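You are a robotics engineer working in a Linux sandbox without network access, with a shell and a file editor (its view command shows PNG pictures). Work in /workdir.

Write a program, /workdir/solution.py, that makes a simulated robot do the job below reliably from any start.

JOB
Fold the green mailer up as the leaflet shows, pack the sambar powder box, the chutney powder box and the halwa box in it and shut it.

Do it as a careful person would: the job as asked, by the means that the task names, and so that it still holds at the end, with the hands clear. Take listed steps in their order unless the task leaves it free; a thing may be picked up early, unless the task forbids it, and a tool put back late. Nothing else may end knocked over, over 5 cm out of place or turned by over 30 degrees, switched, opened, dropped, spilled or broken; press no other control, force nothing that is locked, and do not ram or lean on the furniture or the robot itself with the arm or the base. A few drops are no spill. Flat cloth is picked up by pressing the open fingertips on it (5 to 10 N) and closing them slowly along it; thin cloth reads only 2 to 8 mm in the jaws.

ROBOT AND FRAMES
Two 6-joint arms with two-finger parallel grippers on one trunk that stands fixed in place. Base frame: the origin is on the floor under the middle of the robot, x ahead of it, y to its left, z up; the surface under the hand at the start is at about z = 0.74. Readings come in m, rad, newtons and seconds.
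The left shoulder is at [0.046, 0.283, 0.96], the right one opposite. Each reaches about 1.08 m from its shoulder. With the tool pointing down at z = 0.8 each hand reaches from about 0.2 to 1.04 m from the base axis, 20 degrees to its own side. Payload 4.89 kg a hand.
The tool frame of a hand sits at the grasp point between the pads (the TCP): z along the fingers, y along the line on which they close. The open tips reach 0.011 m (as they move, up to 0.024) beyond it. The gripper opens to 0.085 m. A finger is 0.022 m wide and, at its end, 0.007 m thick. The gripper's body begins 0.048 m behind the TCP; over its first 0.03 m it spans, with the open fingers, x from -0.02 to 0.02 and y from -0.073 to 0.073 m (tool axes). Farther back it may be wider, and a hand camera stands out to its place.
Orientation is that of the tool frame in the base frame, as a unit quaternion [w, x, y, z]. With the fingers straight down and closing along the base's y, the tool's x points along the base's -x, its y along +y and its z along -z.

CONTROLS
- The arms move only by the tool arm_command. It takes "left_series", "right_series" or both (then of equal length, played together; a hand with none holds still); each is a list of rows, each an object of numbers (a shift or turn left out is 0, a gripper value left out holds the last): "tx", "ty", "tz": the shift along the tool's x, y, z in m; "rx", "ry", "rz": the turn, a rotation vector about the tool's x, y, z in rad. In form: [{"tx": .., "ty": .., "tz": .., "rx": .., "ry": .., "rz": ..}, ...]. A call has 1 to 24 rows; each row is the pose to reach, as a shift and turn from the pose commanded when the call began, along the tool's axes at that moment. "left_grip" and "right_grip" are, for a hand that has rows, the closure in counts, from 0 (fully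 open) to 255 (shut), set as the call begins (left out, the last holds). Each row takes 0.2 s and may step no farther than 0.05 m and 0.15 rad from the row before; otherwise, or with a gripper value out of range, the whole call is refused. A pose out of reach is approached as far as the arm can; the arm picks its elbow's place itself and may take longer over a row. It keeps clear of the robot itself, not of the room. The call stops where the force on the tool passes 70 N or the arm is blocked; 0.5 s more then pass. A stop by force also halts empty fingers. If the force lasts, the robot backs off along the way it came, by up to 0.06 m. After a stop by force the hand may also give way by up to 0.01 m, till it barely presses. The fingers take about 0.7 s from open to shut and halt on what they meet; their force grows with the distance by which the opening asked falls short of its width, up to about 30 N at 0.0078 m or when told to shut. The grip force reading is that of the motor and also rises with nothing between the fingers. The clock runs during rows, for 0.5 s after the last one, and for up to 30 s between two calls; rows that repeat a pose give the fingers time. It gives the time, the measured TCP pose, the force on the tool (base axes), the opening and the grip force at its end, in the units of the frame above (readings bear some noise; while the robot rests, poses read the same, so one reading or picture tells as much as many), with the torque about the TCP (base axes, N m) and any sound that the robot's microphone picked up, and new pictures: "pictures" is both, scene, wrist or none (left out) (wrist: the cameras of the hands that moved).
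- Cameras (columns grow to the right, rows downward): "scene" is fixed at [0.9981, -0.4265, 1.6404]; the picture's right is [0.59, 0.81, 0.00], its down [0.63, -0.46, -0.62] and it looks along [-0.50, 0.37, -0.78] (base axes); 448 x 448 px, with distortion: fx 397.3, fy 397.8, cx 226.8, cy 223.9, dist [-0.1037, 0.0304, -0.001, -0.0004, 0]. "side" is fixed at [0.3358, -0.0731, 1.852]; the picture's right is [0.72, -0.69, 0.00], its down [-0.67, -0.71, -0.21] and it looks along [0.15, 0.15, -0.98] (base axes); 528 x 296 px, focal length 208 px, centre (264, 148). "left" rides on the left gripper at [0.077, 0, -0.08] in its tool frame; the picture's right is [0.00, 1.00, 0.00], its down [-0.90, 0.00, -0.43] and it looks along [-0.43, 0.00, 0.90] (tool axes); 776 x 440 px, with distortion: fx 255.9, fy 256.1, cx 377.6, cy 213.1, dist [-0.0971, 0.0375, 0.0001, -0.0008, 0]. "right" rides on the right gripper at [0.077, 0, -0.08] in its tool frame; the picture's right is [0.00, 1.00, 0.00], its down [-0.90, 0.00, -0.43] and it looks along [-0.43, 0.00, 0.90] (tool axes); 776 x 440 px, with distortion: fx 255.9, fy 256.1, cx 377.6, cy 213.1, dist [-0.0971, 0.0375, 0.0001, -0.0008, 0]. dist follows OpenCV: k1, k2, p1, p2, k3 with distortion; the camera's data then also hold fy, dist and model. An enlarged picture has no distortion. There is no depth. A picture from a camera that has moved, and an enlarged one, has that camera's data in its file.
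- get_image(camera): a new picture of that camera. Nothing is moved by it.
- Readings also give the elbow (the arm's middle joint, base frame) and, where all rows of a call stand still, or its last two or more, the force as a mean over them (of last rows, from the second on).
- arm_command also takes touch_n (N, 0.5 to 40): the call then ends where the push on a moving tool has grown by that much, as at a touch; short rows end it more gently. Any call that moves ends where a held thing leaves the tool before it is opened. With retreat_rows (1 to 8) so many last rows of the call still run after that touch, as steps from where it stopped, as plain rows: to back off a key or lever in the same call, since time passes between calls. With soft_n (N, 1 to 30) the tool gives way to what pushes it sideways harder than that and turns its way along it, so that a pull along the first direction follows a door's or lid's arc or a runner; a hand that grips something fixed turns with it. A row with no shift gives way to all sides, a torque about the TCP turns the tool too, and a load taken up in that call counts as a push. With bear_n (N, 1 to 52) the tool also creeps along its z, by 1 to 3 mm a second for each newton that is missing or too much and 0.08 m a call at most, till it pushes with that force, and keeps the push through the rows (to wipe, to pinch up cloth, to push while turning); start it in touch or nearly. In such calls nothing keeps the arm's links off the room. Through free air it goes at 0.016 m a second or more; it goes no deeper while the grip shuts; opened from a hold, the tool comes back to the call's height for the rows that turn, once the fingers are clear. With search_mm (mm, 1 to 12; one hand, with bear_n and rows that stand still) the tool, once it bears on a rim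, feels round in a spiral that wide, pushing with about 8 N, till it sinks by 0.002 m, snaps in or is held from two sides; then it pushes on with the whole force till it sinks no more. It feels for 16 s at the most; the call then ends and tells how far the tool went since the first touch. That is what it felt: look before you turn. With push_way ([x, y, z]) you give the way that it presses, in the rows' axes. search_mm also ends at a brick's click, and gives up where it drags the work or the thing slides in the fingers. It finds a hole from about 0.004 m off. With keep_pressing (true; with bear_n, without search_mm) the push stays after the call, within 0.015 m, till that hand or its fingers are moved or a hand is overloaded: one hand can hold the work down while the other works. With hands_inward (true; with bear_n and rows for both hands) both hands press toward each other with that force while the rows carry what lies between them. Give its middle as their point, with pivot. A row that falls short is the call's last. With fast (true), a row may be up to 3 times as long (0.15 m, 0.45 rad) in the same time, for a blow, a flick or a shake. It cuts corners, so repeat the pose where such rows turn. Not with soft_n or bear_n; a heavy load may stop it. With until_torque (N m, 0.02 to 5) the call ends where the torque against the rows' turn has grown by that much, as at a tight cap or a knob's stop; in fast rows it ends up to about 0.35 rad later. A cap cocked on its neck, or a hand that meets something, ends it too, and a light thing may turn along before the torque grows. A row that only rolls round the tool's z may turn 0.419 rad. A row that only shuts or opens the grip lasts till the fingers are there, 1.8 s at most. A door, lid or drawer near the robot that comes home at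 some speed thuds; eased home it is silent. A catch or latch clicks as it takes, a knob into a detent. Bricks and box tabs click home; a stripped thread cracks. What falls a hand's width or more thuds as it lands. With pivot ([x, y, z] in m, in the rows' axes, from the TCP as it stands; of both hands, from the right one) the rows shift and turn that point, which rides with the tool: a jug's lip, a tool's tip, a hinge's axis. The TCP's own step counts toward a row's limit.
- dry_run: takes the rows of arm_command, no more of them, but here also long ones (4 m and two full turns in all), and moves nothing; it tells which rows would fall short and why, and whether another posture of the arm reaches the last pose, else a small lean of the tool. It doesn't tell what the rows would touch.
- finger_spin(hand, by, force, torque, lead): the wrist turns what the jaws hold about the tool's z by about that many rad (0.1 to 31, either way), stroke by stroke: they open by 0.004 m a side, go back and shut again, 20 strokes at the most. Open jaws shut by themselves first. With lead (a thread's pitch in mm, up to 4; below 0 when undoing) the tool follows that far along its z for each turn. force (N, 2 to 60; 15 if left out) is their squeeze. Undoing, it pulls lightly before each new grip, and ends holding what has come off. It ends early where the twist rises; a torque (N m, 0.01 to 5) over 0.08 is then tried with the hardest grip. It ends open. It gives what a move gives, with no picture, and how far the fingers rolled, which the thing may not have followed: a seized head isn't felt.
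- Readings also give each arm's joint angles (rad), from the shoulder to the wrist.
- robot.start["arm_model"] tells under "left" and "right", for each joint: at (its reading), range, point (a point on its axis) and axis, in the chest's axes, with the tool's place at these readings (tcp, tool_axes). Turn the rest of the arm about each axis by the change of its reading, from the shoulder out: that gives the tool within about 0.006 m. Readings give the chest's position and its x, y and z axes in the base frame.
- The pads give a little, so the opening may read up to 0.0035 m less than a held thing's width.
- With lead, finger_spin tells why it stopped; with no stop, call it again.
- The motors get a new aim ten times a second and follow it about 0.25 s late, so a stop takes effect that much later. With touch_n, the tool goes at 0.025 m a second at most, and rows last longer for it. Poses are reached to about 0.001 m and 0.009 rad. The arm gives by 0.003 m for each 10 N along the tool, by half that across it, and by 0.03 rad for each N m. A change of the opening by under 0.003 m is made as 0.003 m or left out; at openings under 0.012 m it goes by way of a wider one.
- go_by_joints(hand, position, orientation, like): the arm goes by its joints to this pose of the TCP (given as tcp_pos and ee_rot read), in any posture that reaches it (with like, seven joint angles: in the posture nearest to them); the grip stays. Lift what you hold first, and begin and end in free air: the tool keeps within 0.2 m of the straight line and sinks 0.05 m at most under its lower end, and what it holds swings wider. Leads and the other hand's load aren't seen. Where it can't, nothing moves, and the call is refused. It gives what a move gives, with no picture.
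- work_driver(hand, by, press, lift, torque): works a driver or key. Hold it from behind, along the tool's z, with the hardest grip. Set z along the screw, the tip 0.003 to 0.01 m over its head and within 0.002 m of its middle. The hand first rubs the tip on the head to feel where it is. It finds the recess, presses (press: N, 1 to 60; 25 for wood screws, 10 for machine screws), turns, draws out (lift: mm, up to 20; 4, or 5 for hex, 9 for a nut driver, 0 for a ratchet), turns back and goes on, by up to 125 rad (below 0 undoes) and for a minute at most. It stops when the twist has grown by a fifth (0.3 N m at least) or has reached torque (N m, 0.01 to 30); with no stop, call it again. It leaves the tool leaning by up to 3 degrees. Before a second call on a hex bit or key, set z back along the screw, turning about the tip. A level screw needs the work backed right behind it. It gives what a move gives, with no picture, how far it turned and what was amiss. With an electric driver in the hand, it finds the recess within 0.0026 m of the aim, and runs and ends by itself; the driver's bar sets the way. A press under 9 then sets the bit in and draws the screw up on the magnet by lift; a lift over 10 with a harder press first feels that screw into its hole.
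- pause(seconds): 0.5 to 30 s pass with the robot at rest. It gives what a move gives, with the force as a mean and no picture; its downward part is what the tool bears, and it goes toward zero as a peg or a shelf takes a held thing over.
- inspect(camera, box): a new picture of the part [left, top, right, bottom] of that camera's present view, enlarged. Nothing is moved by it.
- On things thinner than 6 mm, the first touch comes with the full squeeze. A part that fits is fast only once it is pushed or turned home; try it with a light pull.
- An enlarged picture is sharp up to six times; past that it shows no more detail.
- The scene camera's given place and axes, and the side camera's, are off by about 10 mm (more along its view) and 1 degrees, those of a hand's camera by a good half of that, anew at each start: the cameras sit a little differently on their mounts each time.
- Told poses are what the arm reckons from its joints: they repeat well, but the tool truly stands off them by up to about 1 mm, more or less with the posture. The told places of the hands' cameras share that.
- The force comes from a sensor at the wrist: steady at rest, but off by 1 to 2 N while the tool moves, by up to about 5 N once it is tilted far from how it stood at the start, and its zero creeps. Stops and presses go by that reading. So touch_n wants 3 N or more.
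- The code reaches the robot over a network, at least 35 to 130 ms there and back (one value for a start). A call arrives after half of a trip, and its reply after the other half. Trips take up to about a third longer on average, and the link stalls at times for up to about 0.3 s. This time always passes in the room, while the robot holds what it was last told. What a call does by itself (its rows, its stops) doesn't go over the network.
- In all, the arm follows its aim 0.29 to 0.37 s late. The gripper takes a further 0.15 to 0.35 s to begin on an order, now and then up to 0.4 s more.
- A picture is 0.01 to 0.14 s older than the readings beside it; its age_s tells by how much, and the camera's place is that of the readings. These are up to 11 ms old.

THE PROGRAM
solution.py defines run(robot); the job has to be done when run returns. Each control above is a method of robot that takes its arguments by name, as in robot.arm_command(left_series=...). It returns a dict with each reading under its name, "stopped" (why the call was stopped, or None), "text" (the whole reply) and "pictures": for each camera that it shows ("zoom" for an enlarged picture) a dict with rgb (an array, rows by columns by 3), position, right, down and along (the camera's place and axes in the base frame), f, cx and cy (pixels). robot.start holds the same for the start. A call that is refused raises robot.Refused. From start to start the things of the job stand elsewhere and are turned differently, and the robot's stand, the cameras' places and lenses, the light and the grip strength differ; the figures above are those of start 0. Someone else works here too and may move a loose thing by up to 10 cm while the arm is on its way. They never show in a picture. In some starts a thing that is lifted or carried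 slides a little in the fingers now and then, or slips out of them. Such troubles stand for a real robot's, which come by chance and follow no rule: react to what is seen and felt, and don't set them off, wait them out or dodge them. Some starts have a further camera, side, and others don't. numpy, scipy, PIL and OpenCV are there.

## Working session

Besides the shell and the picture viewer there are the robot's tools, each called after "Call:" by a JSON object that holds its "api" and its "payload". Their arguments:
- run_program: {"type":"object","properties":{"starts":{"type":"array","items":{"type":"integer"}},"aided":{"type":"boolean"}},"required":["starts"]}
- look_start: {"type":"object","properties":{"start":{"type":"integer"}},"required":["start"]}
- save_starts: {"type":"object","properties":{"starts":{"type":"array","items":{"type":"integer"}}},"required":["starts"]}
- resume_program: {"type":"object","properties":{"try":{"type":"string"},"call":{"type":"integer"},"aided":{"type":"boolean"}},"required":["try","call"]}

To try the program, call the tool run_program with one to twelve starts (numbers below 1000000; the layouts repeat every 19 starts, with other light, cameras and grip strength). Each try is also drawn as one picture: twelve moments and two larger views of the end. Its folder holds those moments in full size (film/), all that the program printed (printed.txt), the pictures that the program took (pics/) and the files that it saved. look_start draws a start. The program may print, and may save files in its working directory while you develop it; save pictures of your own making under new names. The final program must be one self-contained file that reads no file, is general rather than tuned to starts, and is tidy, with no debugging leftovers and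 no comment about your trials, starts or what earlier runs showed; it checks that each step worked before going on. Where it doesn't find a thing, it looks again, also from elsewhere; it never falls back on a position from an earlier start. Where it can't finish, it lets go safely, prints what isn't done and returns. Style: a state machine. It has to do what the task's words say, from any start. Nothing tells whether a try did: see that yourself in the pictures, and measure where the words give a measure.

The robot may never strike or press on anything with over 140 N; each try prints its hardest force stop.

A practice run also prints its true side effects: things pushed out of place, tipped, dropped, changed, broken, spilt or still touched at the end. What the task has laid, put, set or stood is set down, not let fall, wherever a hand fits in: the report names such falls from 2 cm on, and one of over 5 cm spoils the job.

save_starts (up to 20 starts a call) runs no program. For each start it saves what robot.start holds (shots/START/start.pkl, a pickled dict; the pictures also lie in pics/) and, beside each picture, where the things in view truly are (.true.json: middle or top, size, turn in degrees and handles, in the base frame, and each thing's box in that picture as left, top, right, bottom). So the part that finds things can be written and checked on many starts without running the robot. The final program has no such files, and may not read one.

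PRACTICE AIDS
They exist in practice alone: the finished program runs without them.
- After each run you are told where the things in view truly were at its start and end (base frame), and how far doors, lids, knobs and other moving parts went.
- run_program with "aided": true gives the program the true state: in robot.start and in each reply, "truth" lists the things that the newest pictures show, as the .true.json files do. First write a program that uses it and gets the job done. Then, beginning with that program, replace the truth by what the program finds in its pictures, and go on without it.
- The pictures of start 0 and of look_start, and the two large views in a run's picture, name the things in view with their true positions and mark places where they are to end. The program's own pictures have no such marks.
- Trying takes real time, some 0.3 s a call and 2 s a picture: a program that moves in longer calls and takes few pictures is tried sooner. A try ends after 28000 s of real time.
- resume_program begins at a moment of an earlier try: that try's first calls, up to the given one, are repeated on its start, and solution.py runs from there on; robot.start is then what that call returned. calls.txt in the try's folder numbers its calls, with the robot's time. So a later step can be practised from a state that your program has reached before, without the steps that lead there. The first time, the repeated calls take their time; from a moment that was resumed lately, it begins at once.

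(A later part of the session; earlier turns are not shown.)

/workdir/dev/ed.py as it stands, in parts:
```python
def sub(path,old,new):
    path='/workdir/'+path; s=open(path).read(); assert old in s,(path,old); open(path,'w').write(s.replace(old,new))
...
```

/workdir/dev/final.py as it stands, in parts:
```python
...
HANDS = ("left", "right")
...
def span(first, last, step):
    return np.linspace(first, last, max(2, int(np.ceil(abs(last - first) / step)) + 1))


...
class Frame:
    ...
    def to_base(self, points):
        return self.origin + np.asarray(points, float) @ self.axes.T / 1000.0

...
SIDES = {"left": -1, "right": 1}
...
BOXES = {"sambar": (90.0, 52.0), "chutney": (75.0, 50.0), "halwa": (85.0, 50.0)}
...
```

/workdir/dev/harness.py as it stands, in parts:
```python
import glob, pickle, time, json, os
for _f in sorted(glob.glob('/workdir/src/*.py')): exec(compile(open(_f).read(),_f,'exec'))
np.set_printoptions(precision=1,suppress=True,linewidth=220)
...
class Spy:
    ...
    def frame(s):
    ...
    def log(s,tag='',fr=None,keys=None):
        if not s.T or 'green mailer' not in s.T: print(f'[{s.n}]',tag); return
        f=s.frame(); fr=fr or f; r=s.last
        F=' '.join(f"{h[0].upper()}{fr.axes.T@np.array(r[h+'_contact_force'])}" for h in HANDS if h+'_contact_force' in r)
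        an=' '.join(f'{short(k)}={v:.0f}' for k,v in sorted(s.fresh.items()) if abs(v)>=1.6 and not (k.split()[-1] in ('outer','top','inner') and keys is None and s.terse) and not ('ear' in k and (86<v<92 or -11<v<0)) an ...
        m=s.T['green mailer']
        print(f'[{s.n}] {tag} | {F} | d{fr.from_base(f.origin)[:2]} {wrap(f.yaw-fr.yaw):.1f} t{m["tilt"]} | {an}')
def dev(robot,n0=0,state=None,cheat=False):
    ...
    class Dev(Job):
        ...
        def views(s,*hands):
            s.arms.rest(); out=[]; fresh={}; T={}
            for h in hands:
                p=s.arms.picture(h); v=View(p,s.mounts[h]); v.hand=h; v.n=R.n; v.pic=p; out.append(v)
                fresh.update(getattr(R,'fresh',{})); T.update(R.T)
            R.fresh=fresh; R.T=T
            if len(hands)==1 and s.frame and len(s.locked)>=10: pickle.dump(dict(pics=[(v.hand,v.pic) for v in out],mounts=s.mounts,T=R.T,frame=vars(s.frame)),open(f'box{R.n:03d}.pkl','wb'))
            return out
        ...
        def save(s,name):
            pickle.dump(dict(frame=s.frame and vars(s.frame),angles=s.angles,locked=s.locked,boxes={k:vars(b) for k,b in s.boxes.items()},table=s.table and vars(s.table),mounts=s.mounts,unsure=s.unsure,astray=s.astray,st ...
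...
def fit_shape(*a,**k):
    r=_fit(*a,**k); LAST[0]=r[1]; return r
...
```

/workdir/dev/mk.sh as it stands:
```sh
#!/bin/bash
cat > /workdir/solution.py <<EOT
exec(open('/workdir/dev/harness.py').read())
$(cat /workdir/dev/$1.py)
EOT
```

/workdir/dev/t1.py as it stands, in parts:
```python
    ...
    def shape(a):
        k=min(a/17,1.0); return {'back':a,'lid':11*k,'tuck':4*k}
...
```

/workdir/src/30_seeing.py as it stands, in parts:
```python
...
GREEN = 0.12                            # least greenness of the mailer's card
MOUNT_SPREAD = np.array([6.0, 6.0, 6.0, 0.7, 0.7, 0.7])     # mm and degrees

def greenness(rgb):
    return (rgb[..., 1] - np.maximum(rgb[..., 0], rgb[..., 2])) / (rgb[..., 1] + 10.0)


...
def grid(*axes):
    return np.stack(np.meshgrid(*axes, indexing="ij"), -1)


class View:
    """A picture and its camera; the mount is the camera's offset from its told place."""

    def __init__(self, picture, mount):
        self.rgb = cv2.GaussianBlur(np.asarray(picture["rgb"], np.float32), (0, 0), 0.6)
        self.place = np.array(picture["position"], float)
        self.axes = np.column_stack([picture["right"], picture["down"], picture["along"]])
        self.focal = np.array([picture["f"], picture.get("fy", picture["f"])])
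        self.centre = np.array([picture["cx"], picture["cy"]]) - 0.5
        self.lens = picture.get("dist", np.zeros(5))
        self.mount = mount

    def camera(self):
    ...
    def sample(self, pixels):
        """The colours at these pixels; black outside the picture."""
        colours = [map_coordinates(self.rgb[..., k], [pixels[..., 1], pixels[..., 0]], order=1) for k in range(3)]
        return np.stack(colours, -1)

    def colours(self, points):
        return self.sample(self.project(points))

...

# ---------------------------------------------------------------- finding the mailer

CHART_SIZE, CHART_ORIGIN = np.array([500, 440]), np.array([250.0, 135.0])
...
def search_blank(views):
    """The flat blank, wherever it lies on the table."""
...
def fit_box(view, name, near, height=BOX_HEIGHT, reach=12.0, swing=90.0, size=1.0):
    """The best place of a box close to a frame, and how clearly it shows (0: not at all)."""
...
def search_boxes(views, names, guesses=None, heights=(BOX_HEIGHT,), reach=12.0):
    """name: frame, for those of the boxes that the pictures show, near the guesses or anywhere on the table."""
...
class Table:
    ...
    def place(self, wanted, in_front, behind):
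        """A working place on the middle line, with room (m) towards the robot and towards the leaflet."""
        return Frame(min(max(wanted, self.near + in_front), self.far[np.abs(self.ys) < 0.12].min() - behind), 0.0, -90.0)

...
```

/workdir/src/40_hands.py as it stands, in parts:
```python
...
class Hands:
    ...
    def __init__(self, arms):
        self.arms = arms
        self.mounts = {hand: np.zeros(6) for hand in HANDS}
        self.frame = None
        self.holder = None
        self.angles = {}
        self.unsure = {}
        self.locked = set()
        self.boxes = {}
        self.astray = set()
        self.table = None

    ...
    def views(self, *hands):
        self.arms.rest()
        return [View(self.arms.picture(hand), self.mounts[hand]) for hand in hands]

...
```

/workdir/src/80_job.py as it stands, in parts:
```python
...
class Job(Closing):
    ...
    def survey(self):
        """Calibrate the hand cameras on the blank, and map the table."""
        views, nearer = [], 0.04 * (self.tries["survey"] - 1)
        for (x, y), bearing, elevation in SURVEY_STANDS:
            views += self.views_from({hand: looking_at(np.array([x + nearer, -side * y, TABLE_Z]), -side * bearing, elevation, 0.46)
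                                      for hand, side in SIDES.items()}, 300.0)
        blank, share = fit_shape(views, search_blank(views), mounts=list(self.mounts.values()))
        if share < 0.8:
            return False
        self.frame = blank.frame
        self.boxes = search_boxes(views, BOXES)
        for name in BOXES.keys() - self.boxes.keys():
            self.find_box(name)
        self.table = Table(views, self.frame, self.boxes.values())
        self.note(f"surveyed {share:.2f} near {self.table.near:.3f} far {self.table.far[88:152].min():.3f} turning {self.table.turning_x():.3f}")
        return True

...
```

View /tmp/v.png

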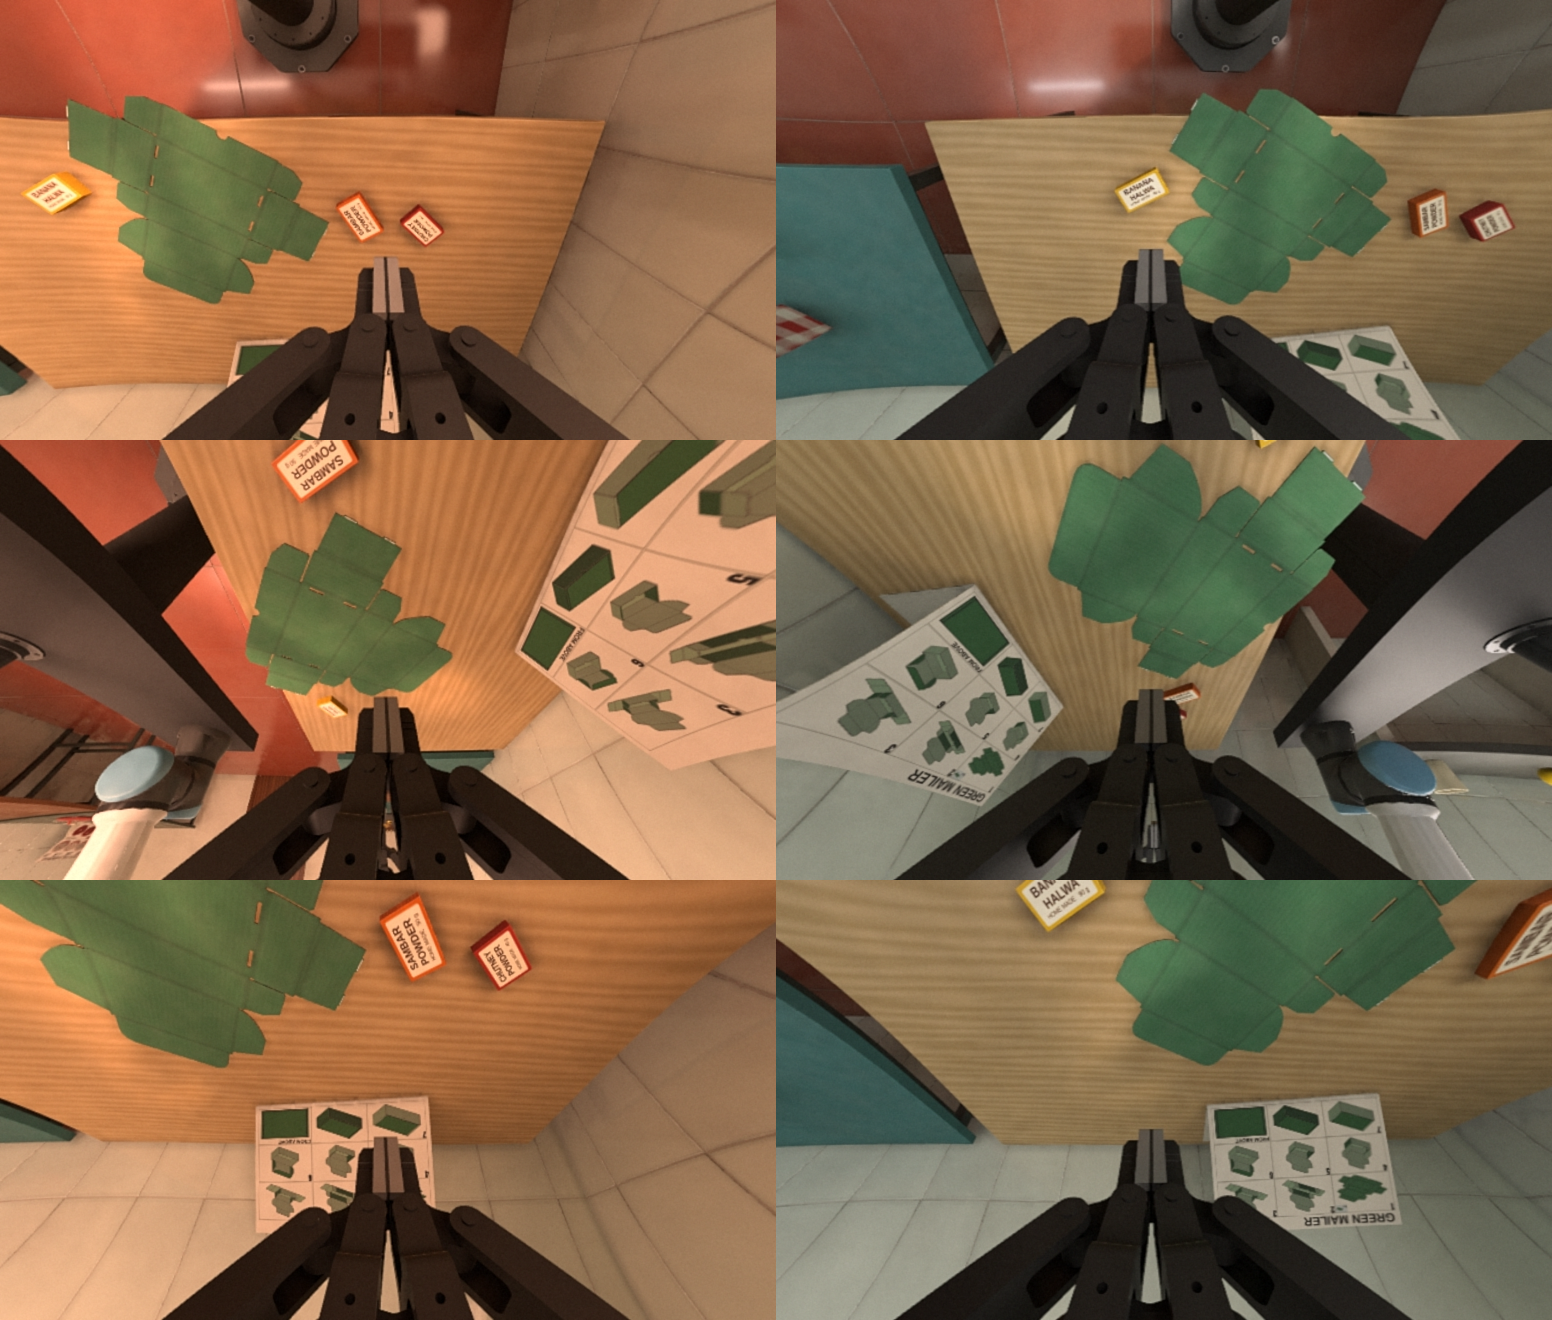

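```bash
cd /workdir && cat > dev/casts.py <<'EOF'
import glob,os,re,numpy as np,cv2
from PIL import Image
seen={}
for d in sorted(glob.glob('runs/0[4-9]*')):
    n=int(d.split('start')[1])
    if os.path.exists(d+'/pics/003_left.png') and os.path.exists(d+'/pics/004_right.png') and os.path.exists(d+'/pics/014_right.png'): seen[n]=d
rows=[]
for n,d in seen.items():
    for k,f in enumerate(('003_left','004_right')):
        a=np.asarray(Image.open(f'{d}/pics/{f}.png').convert('RGB'),np.float32); a=cv2.GaussianBlur(a,(0,0),1.5)
        g=np.concatenate([a[385:435,335:365].reshape(-1,3),a[385:435,405:435].reshape(-1,3)])
        grip=np.median(g,0)
        t=a[:300].reshape(-1,3); L=np.log(t+1); ch=L[:,:2]-L[:,1:]
        gc=np.log(grip+1); gc=gc[:2]-gc[1:]
        c=ch-gc
        card=t[(c[:,0]<-0.25)&(c[:,1]>0.12)]; wood=t[(c[:,0]>0.08)&(c[:,0]<0.35)&(c[:,1]>0.2)&(c[:,1]<0.6)]
        rows.append([n,k,*grip,*np.median(card,0),*np.median(wood,0)])
R=np.array(rows); np.save('/tmp/casts.npy',R)
def ch(x): L=np.log(x); return L[:,:2]-L[:,1:]
G,C,W=ch(R[:,2:5]),ch(R[:,5:8]),ch(R[:,8:11])
np.set_printoptions(precision=3,suppress=True,linewidth=200)
print(len(R))
for nm,x in (('grip',G),('card',C),('wood',W),('card-grip',C-G),('wood-grip',W-G),('card-wood',C-W)): print(nm,'med',np.median(x,0),'sd',x.std(0),'min',x.min(0),'max',x.max(0))
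print('levels grip',np.percentile(R[:,3],[0,5,50,95,100]),'card',np.percentile(R[:,6],[0,5,50,95,100]),'wood R',np.percentile(R[:,8],[0,5,50,95,100]))
for i in list(np.argsort(-C[:,0])[:6])+list(np.argsort(C[:,0])[:3]): print(R[i].astype(int),G[i],C[i],W[i])
EOF
python dev/casts.py; grep -n "greenness\|chroma\|is_robot\|\.rgb" src/*.py | grep -v "30_seeing"; ls shots | wc -l
```

```text
150
grip med [0.045 0.062] sd [0.052 0.048] min [-0.055 -0.082] max [0.369 0.271]
card med [-0.409  0.333] sd [0.047 0.04 ] min [-0.48   0.235] max [-0.089  0.526]
wood med [0.179 0.359] sd [0.043 0.043] min [0.104 0.231] max [0.476 0.566]
card-grip med [-0.446  0.268] sd [0.019 0.024] min [-0.533  0.199] max [-0.406  0.346]
wood-grip med [0.139 0.294] sd [0.019 0.023] min [0.085 0.229] max [0.185 0.37 ]
card-wood med [-0.586 -0.026] sd [0.012 0.011] min [-0.637 -0.067] max [-0.54   0.008]
levels grip [17.974 27.09  36.305 46.995 80.884] card [ 66.31   88.985 112.158 134.986 152.174] wood R [116.565 137.46  167.733 202.969 224.703]
[410   0  66  46  35 101 111  65 197 122  69] [0.369 0.271] [-0.089  0.526] [0.476 0.566]
[210   0  38  31  25  82 110  72 139 104  65] [0.184 0.2  ] [-0.292  0.423] [0.296 0.463]
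[408   1  37  32  29  71  98  65 171 131  85] [0.131 0.092] [-0.313  0.403] [0.266 0.428]
[ 29   1  41  36  33  90 123  87 201 158 109] [0.138 0.093] [-0.32  0.35] [0.238 0.375]
[ 30   0  54  48  42 107 148  99 179 144  92] [0.11  0.145] [-0.322  0.407] [0.219 0.443]
[300   1  47  40  36  87 121  84 214 167 115] [0.161 0.104] [-0.326  0.361] [0.251 0.366]
[ 34   0  34  36  37  65 105  80 147 131  98] [-0.055 -0.018] [-0.48   0.269] [0.112 0.293]
[ 20   1  34  34  34  68 109  83 159 140 104] [-0.016  0.005] [-0.477  0.275] [0.123 0.3  ]
[224   1  30  31  30  62 101  73 155 138  97] [-0.037  0.042] [-0.477  0.321] [0.119 0.347]
src/40_hands.py:93:        return np.mean(greenness(self.views(hand)[0].colours(self.frame.to_base(points))) > GREEN) > 0.5
19
```

Call:
{"api": "save_starts", "payload": {"starts": [1000,1001,1002,1003,1004,1005,1006,1007,1008,1009,1010,1011,1012,1013,1014,1015,1016,1017,1018,1019]}}

```text
shots/1000: start.pkl, pics/000_scene.true.json, pics/000_right.true.json, pics/000_left.true.json, pics/000_side.true.json
shots/1001: start.pkl, pics/000_scene.true.json, pics/000_right.true.json, pics/000_left.true.json, pics/000_side.true.json
shots/1002: start.pkl, pics/000_scene.true.json, pics/000_right.true.json, pics/000_left.true.json, pics/000_side.true.json
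shots/1003: start.pkl, pics/000_scene.true.json, pics/000_right.true.json, pics/000_left.true.json, pics/000_side.true.json
shots/1004: start.pkl, pics/000_scene.true.json, pics/000_right.true.json, pics/000_left.true.json, pics/000_side.true.json
shots/1005: start.pkl, pics/000_scene.true.json, pics/000_right.true.json, pics/000_left.true.json, pics/000_side.true.json
shots/1006: start.pkl, pics/000_scene.true.json, pics/000_right.true.json, pics/000_left.true.json, pics/000_side.true.json
shots/1007: start.pkl, pics/000_scene.true.json, pics/000_right.true.json, pics/000_left.true.json, pics/000_side.true.json
shots/1008: start.pkl, pics/000_scene.true.json, pics/000_right.true.json, pics/000_left.true.json, pics/000_side.true.json
shots/1009: start.pkl, pics/000_scene.true.json, pics/000_right.true.json, pics/000_left.true.json, pics/000_side.true.json
shots/1010: start.pkl, pics/000_scene.true.json, pics/000_right.true.json, pics/000_left.true.json, pics/000_side.true.json
shots/1011: start.pkl, pics/000_scene.true.json, pics/000_right.true.json, pics/000_left.true.json, pics/000_side.true.json
shots/1012: start.pkl, pics/000_scene.true.json, pics/000_right.true.json, pics/000_left.true.json, pics/000_side.true.json
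shots/1013: start.pkl, pics/000_scene.true.json, pics/000_right.true.json, pics/000_left.true.json, pics/000_side.true.json
shots/1014: start.pkl, pics/000_scene.true.json, pics/000_right.true.json, pics/000_left.true.json, pics/000_side.true.json
shots/1015: start.pkl, pics/000_scene.true.json, pics/000_right.true.json, pics/000_left.true.json, pics/000_side.true.json
shots/1016: start.pkl, pics/000_scene.true.json, pics/000_right.true.json, pics/000_left.true.json, pics/000_side.true.json
shots/1017: start.pkl, pics/000_scene.true.json, pics/000_right.true.json, pics/000_left.true.json, pics/000_side.true.json
shots/1018: start.pkl, pics/000_scene.true.json, pics/000_right.true.json, pics/000_left.true.json, pics/000_side.true.json
shots/1019: start.pkl, pics/000_scene.true.json, pics/000_right.true.json, pics/000_left.true.json, pics/000_side.true.json
```

```bash
cd /workdir; ls shots/1000 shots/1000/pics; du -sh shots/1000; df -h /workdir | tail -1
```

```text
shots/1000:
pics
start.pkl

shots/1000/pics:
000_left.json
000_left.png
000_left.true.json
000_right.json
000_right.png
000_right.true.json
000_scene.json
000_scene.png
000_scene.true.json
000_side.json
000_side.png
000_side.true.json
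4.4M	shots/1000
/dev/vda        252G  9.1G   73G  12% /
```

Call:
{"api": "save_starts", "payload": {"starts": [1020,1021,1022,1023,1024,1025,1026,1027,1028,1029,1030,1031,1032,1033,1034,1035,1036,1037,1038,1039]}}

```text
shots/1020: start.pkl, pics/000_scene.true.json, pics/000_right.true.json, pics/000_left.true.json, pics/000_side.true.json
shots/1021: start.pkl, pics/000_scene.true.json, pics/000_right.true.json, pics/000_left.true.json, pics/000_side.true.json
shots/1022: start.pkl, pics/000_scene.true.json, pics/000_right.true.json, pics/000_left.true.json, pics/000_side.true.json
shots/1023: start.pkl, pics/000_scene.true.json, pics/000_right.true.json, pics/000_left.true.json, pics/000_side.true.json
shots/1024: start.pkl, pics/000_scene.true.json, pics/000_right.true.json, pics/000_left.true.json, pics/000_side.true.json
shots/1025: start.pkl, pics/000_scene.true.json, pics/000_right.true.json, pics/000_left.true.json, pics/000_side.true.json
shots/1026: start.pkl, pics/000_scene.true.json, pics/000_right.true.json, pics/000_left.true.json, pics/000_side.true.json
shots/1027: start.pkl, pics/000_scene.true.json, pics/000_right.true.json, pics/000_left.true.json, pics/000_side.true.json
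shots/1028: start.pkl, pics/000_scene.true.json, pics/000_right.true.json, pics/000_left.true.json, pics/000_side.true.json
shots/1029: start.pkl, pics/000_scene.true.json, pics/000_right.true.json, pics/000_left.true.json, pics/000_side.true.json
shots/1030: start.pkl, pics/000_scene.true.json, pics/000_right.true.json, pics/000_left.true.json, pics/000_side.true.json
shots/1031: start.pkl, pics/000_scene.true.json, pics/000_right.true.json, pics/000_left.true.json, pics/000_side.true.json
shots/1032: start.pkl, pics/000_scene.true.json, pics/000_right.true.json, pics/000_left.true.json, pics/000_side.true.json
shots/1033: start.pkl, pics/000_scene.true.json, pics/000_right.true.json, pics/000_left.true.json, pics/000_side.true.json
shots/1034: start.pkl, pics/000_scene.true.json, pics/000_right.true.json, pics/000_left.true.json, pics/000_side.true.json
shots/1035: start.pkl, pics/000_scene.true.json, pics/000_right.true.json, pics/000_left.true.json, pics/000_side.true.json
shots/1036: start.pkl, pics/000_scene.true.json, pics/000_right.true.json, pics/000_left.true.json, pics/000_side.true.json
shots/1037: start.pkl, pics/000_scene.true.json, pics/000_right.true.json, pics/000_left.true.json, pics/000_side.true.json
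shots/1038: start.pkl, pics/000_scene.true.json, pics/000_right.true.json, pics/000_left.true.json, pics/000_side.true.json
shots/1039: start.pkl, pics/000_scene.true.json, pics/000_right.true.json, pics/000_left.true.json, pics/000_side.true.json
```

Call:
{"api": "save_starts", "payload": {"starts": [1040,1041,1042,1043,1044,1045,1046,1047,1048,1049,1050,1051,1052,1053,1054,1055,1056,1057,1058,1059]}}

```text
shots/1040: start.pkl, pics/000_scene.true.json, pics/000_right.true.json, pics/000_left.true.json, pics/000_side.true.json
shots/1041: start.pkl, pics/000_scene.true.json, pics/000_right.true.json, pics/000_left.true.json, pics/000_side.true.json
shots/1042: start.pkl, pics/000_scene.true.json, pics/000_right.true.json, pics/000_left.true.json, pics/000_side.true.json
shots/1043: start.pkl, pics/000_scene.true.json, pics/000_right.true.json, pics/000_left.true.json, pics/000_side.true.json
shots/1044: start.pkl, pics/000_scene.true.json, pics/000_right.true.json, pics/000_left.true.json, pics/000_side.true.json
shots/1045: start.pkl, pics/000_scene.true.json, pics/000_right.true.json, pics/000_left.true.json, pics/000_side.true.json
shots/1046: start.pkl, pics/000_scene.true.json, pics/000_right.true.json, pics/000_left.true.json, pics/000_side.true.json
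shots/1047: start.pkl, pics/000_scene.true.json, pics/000_right.true.json, pics/000_left.true.json, pics/000_side.true.json
shots/1048: start.pkl, pics/000_scene.true.json, pics/000_right.true.json, pics/000_left.true.json, pics/000_side.true.json
shots/1049: start.pkl, pics/000_scene.true.json, pics/000_right.true.json, pics/000_left.true.json, pics/000_side.true.json
shots/1050: start.pkl, pics/000_scene.true.json, pics/000_right.true.json, pics/000_left.true.json, pics/000_side.true.json
shots/1051: start.pkl, pics/000_scene.true.json, pics/000_right.true.json, pics/000_left.true.json, pics/000_side.true.json
shots/1052: start.pkl, pics/000_scene.true.json, pics/000_right.true.json, pics/000_left.true.json, pics/000_side.true.json
shots/1053: start.pkl, pics/000_scene.true.json, pics/000_right.true.json, pics/000_left.true.json, pics/000_side.true.json
shots/1054: start.pkl, pics/000_scene.true.json, pics/000_right.true.json, pics/000_left.true.json, pics/000_side.true.json
shots/1055: start.pkl, pics/000_scene.true.json, pics/000_right.true.json, pics/000_left.true.json, pics/000_side.true.json
shots/1056: start.pkl, pics/000_scene.true.json, pics/000_right.true.json, pics/000_left.true.json, pics/000_side.true.json
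shots/1057: start.pkl, pics/000_scene.true.json, pics/000_right.true.json, pics/000_left.true.json, pics/000_side.true.json
shots/1058: start.pkl, pics/000_scene.true.json, pics/000_right.true.json, pics/000_left.true.json, pics/000_side.true.json
shots/1059: start.pkl, pics/000_scene.true.json, pics/000_right.true.json, pics/000_left.true.json, pics/000_side.true.json
```

Call:
{"api": "save_starts", "payload": {"starts": [1060,1061,1062,1063,1064,1065,1066,1067,1068,1069,1070,1071,1072,1073,1074,1075,1076,1077,1078,1079]}}

```text
shots/1060: start.pkl, pics/000_scene.true.json, pics/000_right.true.json, pics/000_left.true.json, pics/000_side.true.json
shots/1061: start.pkl, pics/000_scene.true.json, pics/000_right.true.json, pics/000_left.true.json, pics/000_side.true.json
shots/1062: start.pkl, pics/000_scene.true.json, pics/000_right.true.json, pics/000_left.true.json, pics/000_side.true.json
shots/1063: start.pkl, pics/000_scene.true.json, pics/000_right.true.json, pics/000_left.true.json, pics/000_side.true.json
shots/1064: start.pkl, pics/000_scene.true.json, pics/000_right.true.json, pics/000_left.true.json, pics/000_side.true.json
shots/1065: start.pkl, pics/000_scene.true.json, pics/000_right.true.json, pics/000_left.true.json, pics/000_side.true.json
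shots/1066: start.pkl, pics/000_scene.true.json, pics/000_right.true.json, pics/000_left.true.json, pics/000_side.true.json
shots/1067: start.pkl, pics/000_scene.true.json, pics/000_right.true.json, pics/000_left.true.json, pics/000_side.true.json
shots/1068: start.pkl, pics/000_scene.true.json, pics/000_right.true.json, pics/000_left.true.json, pics/000_side.true.json
shots/1069: start.pkl, pics/000_scene.true.json, pics/000_right.true.json, pics/000_left.true.json, pics/000_side.true.json
shots/1070: start.pkl, pics/000_scene.true.json, pics/000_right.true.json, pics/000_left.true.json, pics/000_side.true.json
shots/1071: start.pkl, pics/000_scene.true.json, pics/000_right.true.json, pics/000_left.true.json, pics/000_side.true.json
shots/1072: start.pkl, pics/000_scene.true.json, pics/000_right.true.json, pics/000_left.true.json, pics/000_side.true.json
shots/1073: start.pkl, pics/000_scene.true.json, pics/000_right.true.json, pics/000_left.true.json, pics/000_side.true.json
shots/1074: start.pkl, pics/000_scene.true.json, pics/000_right.true.json, pics/000_left.true.json, pics/000_side.true.json
shots/1075: start.pkl, pics/000_scene.true.json, pics/000_right.true.json, pics/000_left.true.json, pics/000_side.true.json
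shots/1076: start.pkl, pics/000_scene.true.json, pics/000_right.true.json, pics/000_left.true.json, pics/000_side.true.json
shots/1077: start.pkl, pics/000_scene.true.json, pics/000_right.true.json, pics/000_left.true.json, pics/000_side.true.json
shots/1078: start.pkl, pics/000_scene.true.json, pics/000_right.true.json, pics/000_left.true.json, pics/000_side.true.json
shots/1079: start.pkl, pics/000_scene.true.json, pics/000_right.true.json, pics/000_left.true.json, pics/000_side.true.json
```

Call:
{"api": "save_starts", "payload": {"starts": [1080,1081,1082,1083,1084,1085,1086,1087,1088,1089,1090,1091,1092,1093,1094,1095,1096,1097,1098,1099]}}

```text
shots/1080: start.pkl, pics/000_scene.true.json, pics/000_right.true.json, pics/000_left.true.json, pics/000_side.true.json
shots/1081: start.pkl, pics/000_scene.true.json, pics/000_right.true.json, pics/000_left.true.json, pics/000_side.true.json
shots/1082: start.pkl, pics/000_scene.true.json, pics/000_right.true.json, pics/000_left.true.json, pics/000_side.true.json
shots/1083: start.pkl, pics/000_scene.true.json, pics/000_right.true.json, pics/000_left.true.json, pics/000_side.true.json
shots/1084: start.pkl, pics/000_scene.true.json, pics/000_right.true.json, pics/000_left.true.json, pics/000_side.true.json
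shots/1085: start.pkl, pics/000_scene.true.json, pics/000_right.true.json, pics/000_left.true.json, pics/000_side.true.json
shots/1086: start.pkl, pics/000_scene.true.json, pics/000_right.true.json, pics/000_left.true.json, pics/000_side.true.json
shots/1087: start.pkl, pics/000_scene.true.json, pics/000_right.true.json, pics/000_left.true.json, pics/000_side.true.json
shots/1088: start.pkl, pics/000_scene.true.json, pics/000_right.true.json, pics/000_left.true.json, pics/000_side.true.json
shots/1089: start.pkl, pics/000_scene.true.json, pics/000_right.true.json, pics/000_left.true.json, pics/000_side.true.json
shots/1090: start.pkl, pics/000_scene.true.json, pics/000_right.true.json, pics/000_left.true.json, pics/000_side.true.json
shots/1091: start.pkl, pics/000_scene.true.json, pics/000_right.true.json, pics/000_left.true.json, pics/000_side.true.json
shots/1092: start.pkl, pics/000_scene.true.json, pics/000_right.true.json, pics/000_left.true.json, pics/000_side.true.json
shots/1093: start.pkl, pics/000_scene.true.json, pics/000_right.true.json, pics/000_left.true.json, pics/000_side.true.json
shots/1094: start.pkl, pics/000_scene.true.json, pics/000_right.true.json, pics/000_left.true.json, pics/000_side.true.json
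shots/1095: start.pkl, pics/000_scene.true.json, pics/000_right.true.json, pics/000_left.true.json, pics/000_side.true.json
shots/1096: start.pkl, pics/000_scene.true.json, pics/000_right.true.json, pics/000_left.true.json, pics/000_side.true.json
shots/1097: start.pkl, pics/000_scene.true.json, pics/000_right.true.json, pics/000_left.true.json, pics/000_side.true.json
shots/1098: start.pkl, pics/000_scene.true.json, pics/000_right.true.json, pics/000_left.true.json, pics/000_side.true.json
shots/1099: start.pkl, pics/000_scene.true.json, pics/000_right.true.json, pics/000_left.true.json, pics/000_side.true.json
```

```bash
cd /workdir && cat > dev/scan.py <<'EOF'
import glob,os,numpy as np,cv2
from PIL import Image
np.set_printoptions(precision=2,suppress=True,linewidth=200)
rows=[];ims={}
fs=glob.glob('shots/*/pics/000_*t.png')+glob.glob('runs/0[4-9]*/pics/000_*t.png')
for f in fs:
    n=f.split('/')[1]; n=int(n.split('start')[-1]); h=f.split('_')[-1][0]
    if (n,h) in ims or h not in 'lr': continue
    raw=np.asarray(Image.open(f).convert('RGB'),np.float32); a=cv2.GaussianBlur(raw,(0,0),1.5); ims[n,h]=f
    g=np.median(np.concatenate([a[400:435,120:200].reshape(-1,3),a[400:435,560:640].reshape(-1,3)]),0)
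    gc=np.log(g+1); gc=gc[:2]-gc[1:]
    t=a[:260].reshape(-1,3); L=np.log(t+1); c=L[:,:2]-L[:,1:]-gc
    wood=t[(c[:,0]>0.05)&(c[:,0]<0.3)&(c[:,1]>0.2)&(c[:,1]<0.5)]
    lv=np.median(wood,0) if len(wood)>500 else np.full(3,np.nan)
    noise=np.median(np.abs((raw-cv2.GaussianBlur(raw,(0,0),1.0))[400:435,120:200,1]))*1.48
    y=raw[...,1]; sharp=np.percentile(np.abs(cv2.Laplacian(cv2.GaussianBlur(y,(0,0),0.8),-1)),99.5)/np.percentile(np.abs(cv2.Laplacian(cv2.GaussianBlur(y,(0,0),2.5),-1)),99.5)
    rows.append([n,h=='r',*gc,g[1],lv[1],noise,sharp,(raw.max(-1)>250).mean()*100])
R=np.array(rows); print(len(R))
for k,nm in enumerate('red yellow grip wood noise sharp sat'.split(),2):
    x=R[:,k]; o=np.argsort(np.nan_to_num(x,nan=np.nanmedian(x)))
    print(nm,np.nanpercentile(x,[5,50,95]),'low',[f"{int(R[i,0])}{'lr'[int(R[i,1])]}:{x[i]:.2f}" for i in o[:4]],'high',[f"{int(R[i,0])}{'lr'[int(R[i,1])]}:{x[i]:.2f}" for i in o[::-1][:5]])
EOF
python dev/scan.py
```

```text
368
red [-0.03  0.05  0.14] low ['1005l:-0.18', '1004l:-0.14', '1020l:-0.08', '1031l:-0.07'] high ['410l:0.41', '1044r:0.23', '9r:0.18', '210l:0.18', '29r:0.18']
yellow [0.04 0.12 0.21] low ['36r:-0.04', '35r:-0.01', '1070r:-0.01', '1020l:-0.01'] high ['410l:0.40', '1044r:0.36', '210l:0.28', '1044l:0.26', '1072l:0.26']
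grip [17.45 25.51 35.28] low ['1016r:12.70', '10l:13.34', '1016l:13.39', '4l:13.98'] high ['1082l:44.17', '1082r:43.18', '1007r:42.94', '104l:42.79', '1019l:42.08']
wood [ 95.78 128.45 157.81] low ['105r:71.37', '1052l:82.95', '1089r:83.15', '96l:84.23'] high ['1092r:199.81', '1007r:182.09', '1082r:181.68', '1054r:178.68', '36r:175.20']
noise [0.63 1.1  1.97] low ['5r:0.53', '104l:0.53', '8r:0.55', '1077r:0.57'] high ['226l:2.36', '1030l:2.32', '1079l:2.32', '1022l:2.28', '300l:2.26']
sharp [3.58 4.8  6.04] low ['1018r:3.29', '34l:3.32', '1019r:3.34', '1089l:3.38'] high ['1015l:6.46', '1040l:6.44', '1084r:6.31', '9r:6.29', '210l:6.27']
sat [0.   0.   2.14] low ['402l:0.00', '37l:0.00', '220r:0.00', '220l:0.00'] high ['29r:25.61', '1067r:18.00', '1092r:13.15', '1019r:11.32', '1012r:9.64']
```

```bash
cd /workdir && python - <<'EOF'
import sys; sys.path.insert(0,'dev')
from ed import *
sub('src/30_seeing.py','''MOUNT_SPREAD =''','''GRIPPER_TINT = np.array([1.04, 1.0, 0.94])      # red, green and blue of the gripper's grey
MOUNT_SPREAD =''')
sub('src/30_seeing.py','''    """A picture and its camera; the mount is the camera's offset from its told place."""

    def __init__(self, picture, mount):''','''    """A picture and its camera; the mount is the camera's offset from its told place, the gains undo its colour cast."""

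    def __init__(self, picture, mount, gains):''')
sub('src/30_seeing.py','''        self.mount = mount
''','''        self.mount, self.gains = mount, gains
''')
sub('src/30_seeing.py','''        return np.stack(colours, -1)
''','''        return np.stack(colours, -1) * self.gains
''')
sub('src/30_seeing.py','''# ---------------------------------------------------------------- finding the mailer
''','''def white_balance(views):
    """The gains that give the shut fingers, at the foot of one hand's pictures, their own grey."""
    rows, columns = views[0].rgb.shape[:2]
    feet = np.stack([view.rgb[7 * rows // 8:, 7 * columns // 16:9 * columns // 16].reshape(-1, 3) for view in views])
    grey = np.mean([foot[foot[:, 1] <= np.percentile(foot[:, 1], 75)].mean(0) for foot in feet], 0)
    return GRIPPER_TINT * grey[1] / grey


# ---------------------------------------------------------------- finding the mailer
''')
sub('src/40_hands.py','''        self.frame = None
        self.holder''','''        self.gains = {hand: np.ones(3) for hand in HANDS}
        self.frame = None
        self.holder''')
sub('src/40_hands.py','self.mounts[hand]) for hand in hands]','self.mounts[hand], self.gains[hand]) for hand in hands]')
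sub('src/80_job.py','''        blank, share = fit_shape(''','''        for first, hand in enumerate(SIDES):
            self.gains[hand][:] = white_balance(views[first::2])
        blank, share = fit_shape(''')
sub('dev/harness.py','v=View(p,s.mounts[h])','v=View(p,s.mounts[h],s.gains[h])')
EOF
grep -n "View(" src/*.py dev/smoke.py; cat runs/080_start410/pics/003_left.json | head -c 600; echo
cat > dev/wb.py <<'EOF'
import glob,os,json,sys,numpy as np
from PIL import Image
from multiprocessing import Pool
for _f in sorted(glob.glob('/workdir/src/*.py')): exec(compile(open(_f).read(),_f,'exec'))
np.set_printoptions(precision=3,suppress=True,linewidth=200)
def load(f):
    p=json.load(open(f+'.json')); p['rgb']=np.asarray(Image.open(f+'.png').convert('RGB')); return p
NAMES=('003_left','004_right','008_left','009_right','013_left','014_right')
def runs():
    seen={}
    for d in sorted(glob.glob('runs/0[5-9]*')):
        if all(os.path.exists(f'{d}/pics/{n}.png') for n in NAMES): seen[int(d.split('start')[1])]=d
    return seen
def one(a):
    n,d=a; m={h:np.zeros(6) for h in HANDS}; g={h:np.ones(3) for h in HANDS}
    views=[View(load(f'{d}/pics/{x}'),m[x[4:]],g[x[4:]]) for x in NAMES]
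    for i,h in enumerate(HANDS): g[h][:]=white_balance(views[i::2])
    blank,share=fit_shape(views,search_blank(views),mounts=list(m.values()))
    pts=blank.frame.to_base(grid(span(-90,90,6),span(-110,280,6),[3.0]).reshape(-1,3))
    card=[np.log(np.median(np.concatenate([(c:=v.colours(pts))[greenness(c)>0.05] for v in views[i::2]]),0)) for i in (0,1)]
    fits=[(name,fit_box(v,name,b,reach=3.0,swing=6.)[1]) for name,b in search_boxes(views,BOXES).items() for v in views]
    con=[max([c for k,c in fits if k==name]+[0]) for name in BOXES]
    return [n,share,*con,*np.log(g['left'][::2]),*np.log(g['right'][::2]),*(card[0][:2]-card[0][1:]),*(card[1][:2]-card[1][1:])]
if __name__=='__main__':
    R=np.array(Pool(6).map(one,list(runs().items()))); print(len(R),'cols: n share 3xcontrast gainsL gainsR cardL cardR')
    print('med',np.median(R,0)); print('sd ',R.std(0)); print('min',R.min(0)); print('max',R.max(0)); print(R[np.argsort(R[:,1])[:3]]); print(R[R[:,0]==410])
EOF
time OMP_NUM_THREADS=1 python dev/wb.py
```

```text
src/40_hands.py:86:        return [View(self.arms.picture(hand), self.mounts[hand], self.gains[hand]) for hand in hands]
{"position": [0.3053, 0.2991, 1.1905], "right": [-0.0005, 1.0, -0.0014], "down": [0.9027, 0.001, 0.4303], "along": [0.4303, -0.001, -0.9027], "f": 255.9, "cx": 377.6, "cy": 213.1, "fy": 256.1, "dist": [-0.0971, 0.0375, 0.0001, -0.0008, 0], "model": "radial", "age_s": 0.027}
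64 cols: n share 3xcontrast gainsL gainsR cardL cardR
med [217.5     0.953   0.4     0.384   0.406  -0.042   0.101  -0.059   0.092  -0.448   0.242  -0.475   0.246]
sd  [128.853   0.019   0.085   0.115   0.111   0.063   0.053   0.055   0.055   0.02    0.023   0.023   0.027]
min [19.     0.875  0.234  0.083  0.226 -0.384  0.001 -0.197 -0.047 -0.524  0.188 -0.541  0.173]
max [411.      0.979   0.69    0.611   0.751   0.067   0.31    0.036   0.204  -0.415   0.289  -0.438   0.301]
[[ 29.      0.875   0.383   0.148   0.751  -0.03    0.045  -0.174   0.184  -0.441   0.258  -0.505   0.175]
 [300.      0.877   0.431   0.386   0.584   0.007   0.064  -0.197   0.172  -0.445   0.244  -0.533   0.192]
 [ 24.      0.921   0.457   0.469   0.381  -0.016   0.061  -0.03    0.029  -0.442   0.249  -0.466   0.256]]
[[410.      0.945   0.69    0.611   0.38   -0.384   0.31   -0.078   0.108  -0.486   0.229  -0.466   0.255]]
real	3m7.530s
user	6m5.370s
sys	0m1.498s
```

```bash
cd /workdir && sed -i 's/GRIPPER_TINT = np.array(\[1.04, 1.0, 0.94\])      #/GRIPPER_TINT = np.array([1.09, 1.0, 0.86])      #/' src/30_seeing.py && grep -n GRIPPER_TINT src/30_seeing.py && sed -i 's/print(R\[np.argsort(R\[:,1\])\[:3\]\])/print(R[np.argsort(R[:,1])[:2]]); print(R[np.argsort(R[:,2:5].min(1))[:3]])/' dev/wb.py && OMP_NUM_THREADS=1 python dev/wb.py && sed 's/g\[h\]\[:\]=white_balance(views\[i::2\])/pass/' dev/wb.py > dev/wb0.py && OMP_NUM_THREADS=1 python dev/wb0.py
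```

```text
4:GRIPPER_TINT = np.array([1.09, 1.0, 0.86])      # red, green and blue of the gripper's grey
78:    return GRIPPER_TINT * grey[1] / grey
64 cols: n share 3xcontrast gainsL gainsR cardL cardR
med [217.5     0.956   0.396   0.381   0.405   0.005   0.012  -0.012   0.003  -0.401   0.331  -0.428   0.335]
sd  [128.853   0.016   0.099   0.115   0.108   0.063   0.053   0.055   0.055   0.02    0.023   0.023   0.027]
min [19.     0.911  0.     0.084  0.225 -0.337 -0.088 -0.15  -0.136 -0.477  0.277 -0.494  0.262]
max [411.      0.985   0.689   0.609   0.729   0.114   0.221   0.083   0.115  -0.368   0.378  -0.391   0.39 ]
[[219.      0.911   0.234   0.084   0.551  -0.066   0.03   -0.064   0.019  -0.407   0.342  -0.437   0.35 ]
 [ 29.      0.916   0.38    0.148   0.729   0.017  -0.044  -0.127   0.095  -0.394   0.346  -0.458   0.264]]
[[301.      0.942   0.      0.266   0.455   0.049   0.035  -0.007   0.049  -0.4     0.323  -0.429   0.307]
 [219.      0.911   0.234   0.084   0.551  -0.066   0.03   -0.064   0.019  -0.407   0.342  -0.437   0.35 ]
 [105.      0.946   0.386   0.126   0.664   0.015   0.055  -0.038   0.087  -0.418   0.294  -0.489   0.286]]
[[410.      0.961   0.689   0.609   0.375  -0.337   0.221  -0.031   0.019  -0.439   0.318  -0.42    0.344]]
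64 cols: n share 3xcontrast gainsL gainsR cardL cardR
med [217.5     0.956   0.393   0.382   0.405   0.      0.      0.      0.     -0.416   0.34   -0.42    0.334]
sd  [128.853   0.06    0.098   0.114   0.108   0.      0.      0.      0.      0.053   0.044   0.042   0.04 ]
min [19.     0.49   0.     0.083  0.225  0.     0.     0.     0.    -0.5    0.24  -0.489  0.236]
max [411.      0.98    0.688   0.602   0.734   0.      0.      0.      0.     -0.103   0.538  -0.327   0.411]
[[410.      0.49    0.688   0.598   0.376   0.      0.      0.      0.     -0.103   0.538  -0.388   0.363]
 [219.      0.9     0.236   0.083   0.549   0.      0.      0.      0.     -0.341   0.372  -0.374   0.368]]
[[301.      0.955   0.      0.268   0.454   0.      0.      0.      0.     -0.448   0.357  -0.421   0.356]
 [219.      0.9     0.236   0.083   0.549   0.      0.      0.      0.     -0.341   0.372  -0.374   0.368]
 [105.      0.944   0.384   0.126   0.655   0.      0.      0.      0.     -0.433   0.349  -0.451   0.373]]
[[410.      0.49    0.688   0.598   0.376   0.      0.      0.      0.     -0.103   0.538  -0.388   0.363]]
```

```bash
cd /workdir && awk 'NR>=60 && NR<=135 {printf "%s:%s:%s ", $1,$2,substr($4,1,3)}' runs/080_start405/calls.txt; echo; grep -l "force on the tool passed" runs/06[2-9]*/printed.txt runs/0[7-8]*/printed.txt runs/05[1-9]*/log.txt 2>/dev/null
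```

```text
60:113.9:arm 61:115.3:arm 62:118.3:arm 63:119.3:pau 64:119.4:get 65:119.5:get 66:125.1:arm 67:126.0:arm 68:127.2:arm 69:128.1:arm 70:129.0:arm 71:130.1:pau 72:130.1:get 73:134.7:arm 74:136.3:arm 75:139.6:arm 76:140.7:arm 77:143.8:arm 78:144.8:pau 79:144.9:get 80:148.6:arm 81:150.1:arm 82:151.6:arm 83:152.4:arm 84:153.9:arm 85:159.0:arm 86:160.1:pau 87:160.1:get 88:160.2:get 89:166.6:arm 90:167.4:arm 91:168.6:arm 92:169.5:arm 93:170.4:arm 94:171.4:pau 95:171.5:get 96:177.1:arm 97:178.6:arm 98:180.8:arm 99:187.4:pau 100:189.6:arm 101:191.1:arm 102:196.6:arm 103:198.1:arm 104:199.1:pau 105:199.2:get 106:199.3:get 107:202.8:arm 108:204.2:arm 109:205.3:pau 110:206.4:arm 111:207.8:arm 112:209.1:arm 113:211.8:arm 114:212.9:pau 115:212.9:get 116:213.0:get 117:216.5:arm 118:217.7:arm 119:218.6:arm 120:219.5:arm 121:220.3:arm 122:221.4:pau 123:221.5:get 124:227.1:arm 125:228.9:arm 126:230.6:arm 127:233.7:arm 128:234.8:arm 129:236.2:arm 130:241.3:arm 131:242.4:pau 132:242.4:get 133:242.5:get 134:246.0:arm 135:247.2:arm 
runs/072_start306/printed.txt
runs/080_start405/printed.txt
runs/053_start25/log.txt
runs/055_start101/log.txt
```

```bash
cd /workdir && grep -B4 -A3 "force on the tool passed" runs/053_start25/log.txt runs/055_start101/log.txt | cut -c1-230; bash dev/mk.sh peek3
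```

```text
runs/053_start25/log.txt-== align at call 41, 59 s
runs/053_start25/log.txt-[46] slid | L[-4.3  0.6  9.7] R[ 4.6 -3.1 11.7] | d[-21.4   4.8] 4.5 t0 | 
runs/053_start25/log.txt-[51] look2  q1.00 0.438 0.046 -127 err[-0.8 -0.1] 0.0 
runs/053_start25/log.txt-== align at call 51, 82 s
runs/053_start25/log.txt:  !! call 55 stopped in row 14 (right hand): the force on the tool passed its limit at 70 N (the readings are from after the stop); the commanded pose is now the measured one
runs/053_start25/log.txt:While turning the blank to face the robot: a move was stopped (stopped in row 14 (right hand): the force on the tool passed its limit at 70 N (the readings are from after the stop); the commanded pose is n
runs/053_start25/log.txt-[55] recover | L[-0.3  0.9 -0.5] R[ 0.7 -2.   5.2] | d[ 37.5 -15.1] 22.4 t0 | 
runs/053_start25/log.txt-[63] look2  q0.99 0.403 0.024 -105 err[-0.3 -0. ] -0.0 
runs/053_start25/log.txt-== align at call 63, 106 s
--
runs/055_start101/log.txt-== align at call 33, 45 s
runs/055_start101/log.txt-[38] slid | L[-3.7  1.6 10.4] R[ 4.1 -1.9 10.5] | d[-16.3   0.9] 5.2 t0 | 
runs/055_start101/log.txt-[43] look2  q0.99 0.432 0.045 -127 err[ 0.  -0.3] 0.1 
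runs/055_start101/log.txt-== align at call 43, 68 s
runs/055_start101/log.txt:  !! call 47 stopped in row 18 (right hand): the force on the tool passed its limit at 70 N (the readings are from after the stop); the commanded pose is now the measured one
runs/055_start101/log.txt:While turning the blank to face the robot: a move was stopped (stopped in row 18 (right hand): the force on the tool passed its limit at 70 N (the readings are from after the stop); the commanded pose is 
runs/055_start101/log.txt-[47] recover | L[0.9 0.  0.8] R[0.2 0.9 1.1] | d[ 58.7 -23.3] 25.8 t0 | 
runs/055_start101/log.txt-[55] look2  q0.99 0.378 0.011 -101 err[ 0.1 -0.3] -0.0 
runs/055_start101/log.txt-== align at call 55, 92 s
runs/055_start101/log.txt:  !! call 58 stopped in row 6 (right hand): the force on the tool passed its limit at 70 N (the readings are from after the stop); the commanded pose is now the measured one
runs/055_start101/log.txt:While turning the blank to face the robot: a move was stopped (stopped in row 6 (right hand): the force on the tool passed its limit at 70 N (the readings are from after the stop); the commanded pose is n
runs/055_start101/log.txt-[58] recover | L[-0.2  1.1  1.9] R[-0.  -0.9  3.6] | d[1.3 3.1] -0.2 t0 | 
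runs/055_start101/log.txt-[66] look2  q0.99 0.382 0.010 -101 err[ 0.1 -0.4] 0.0 
runs/055_start101/log.txt-== align at call 66, 113 s
```

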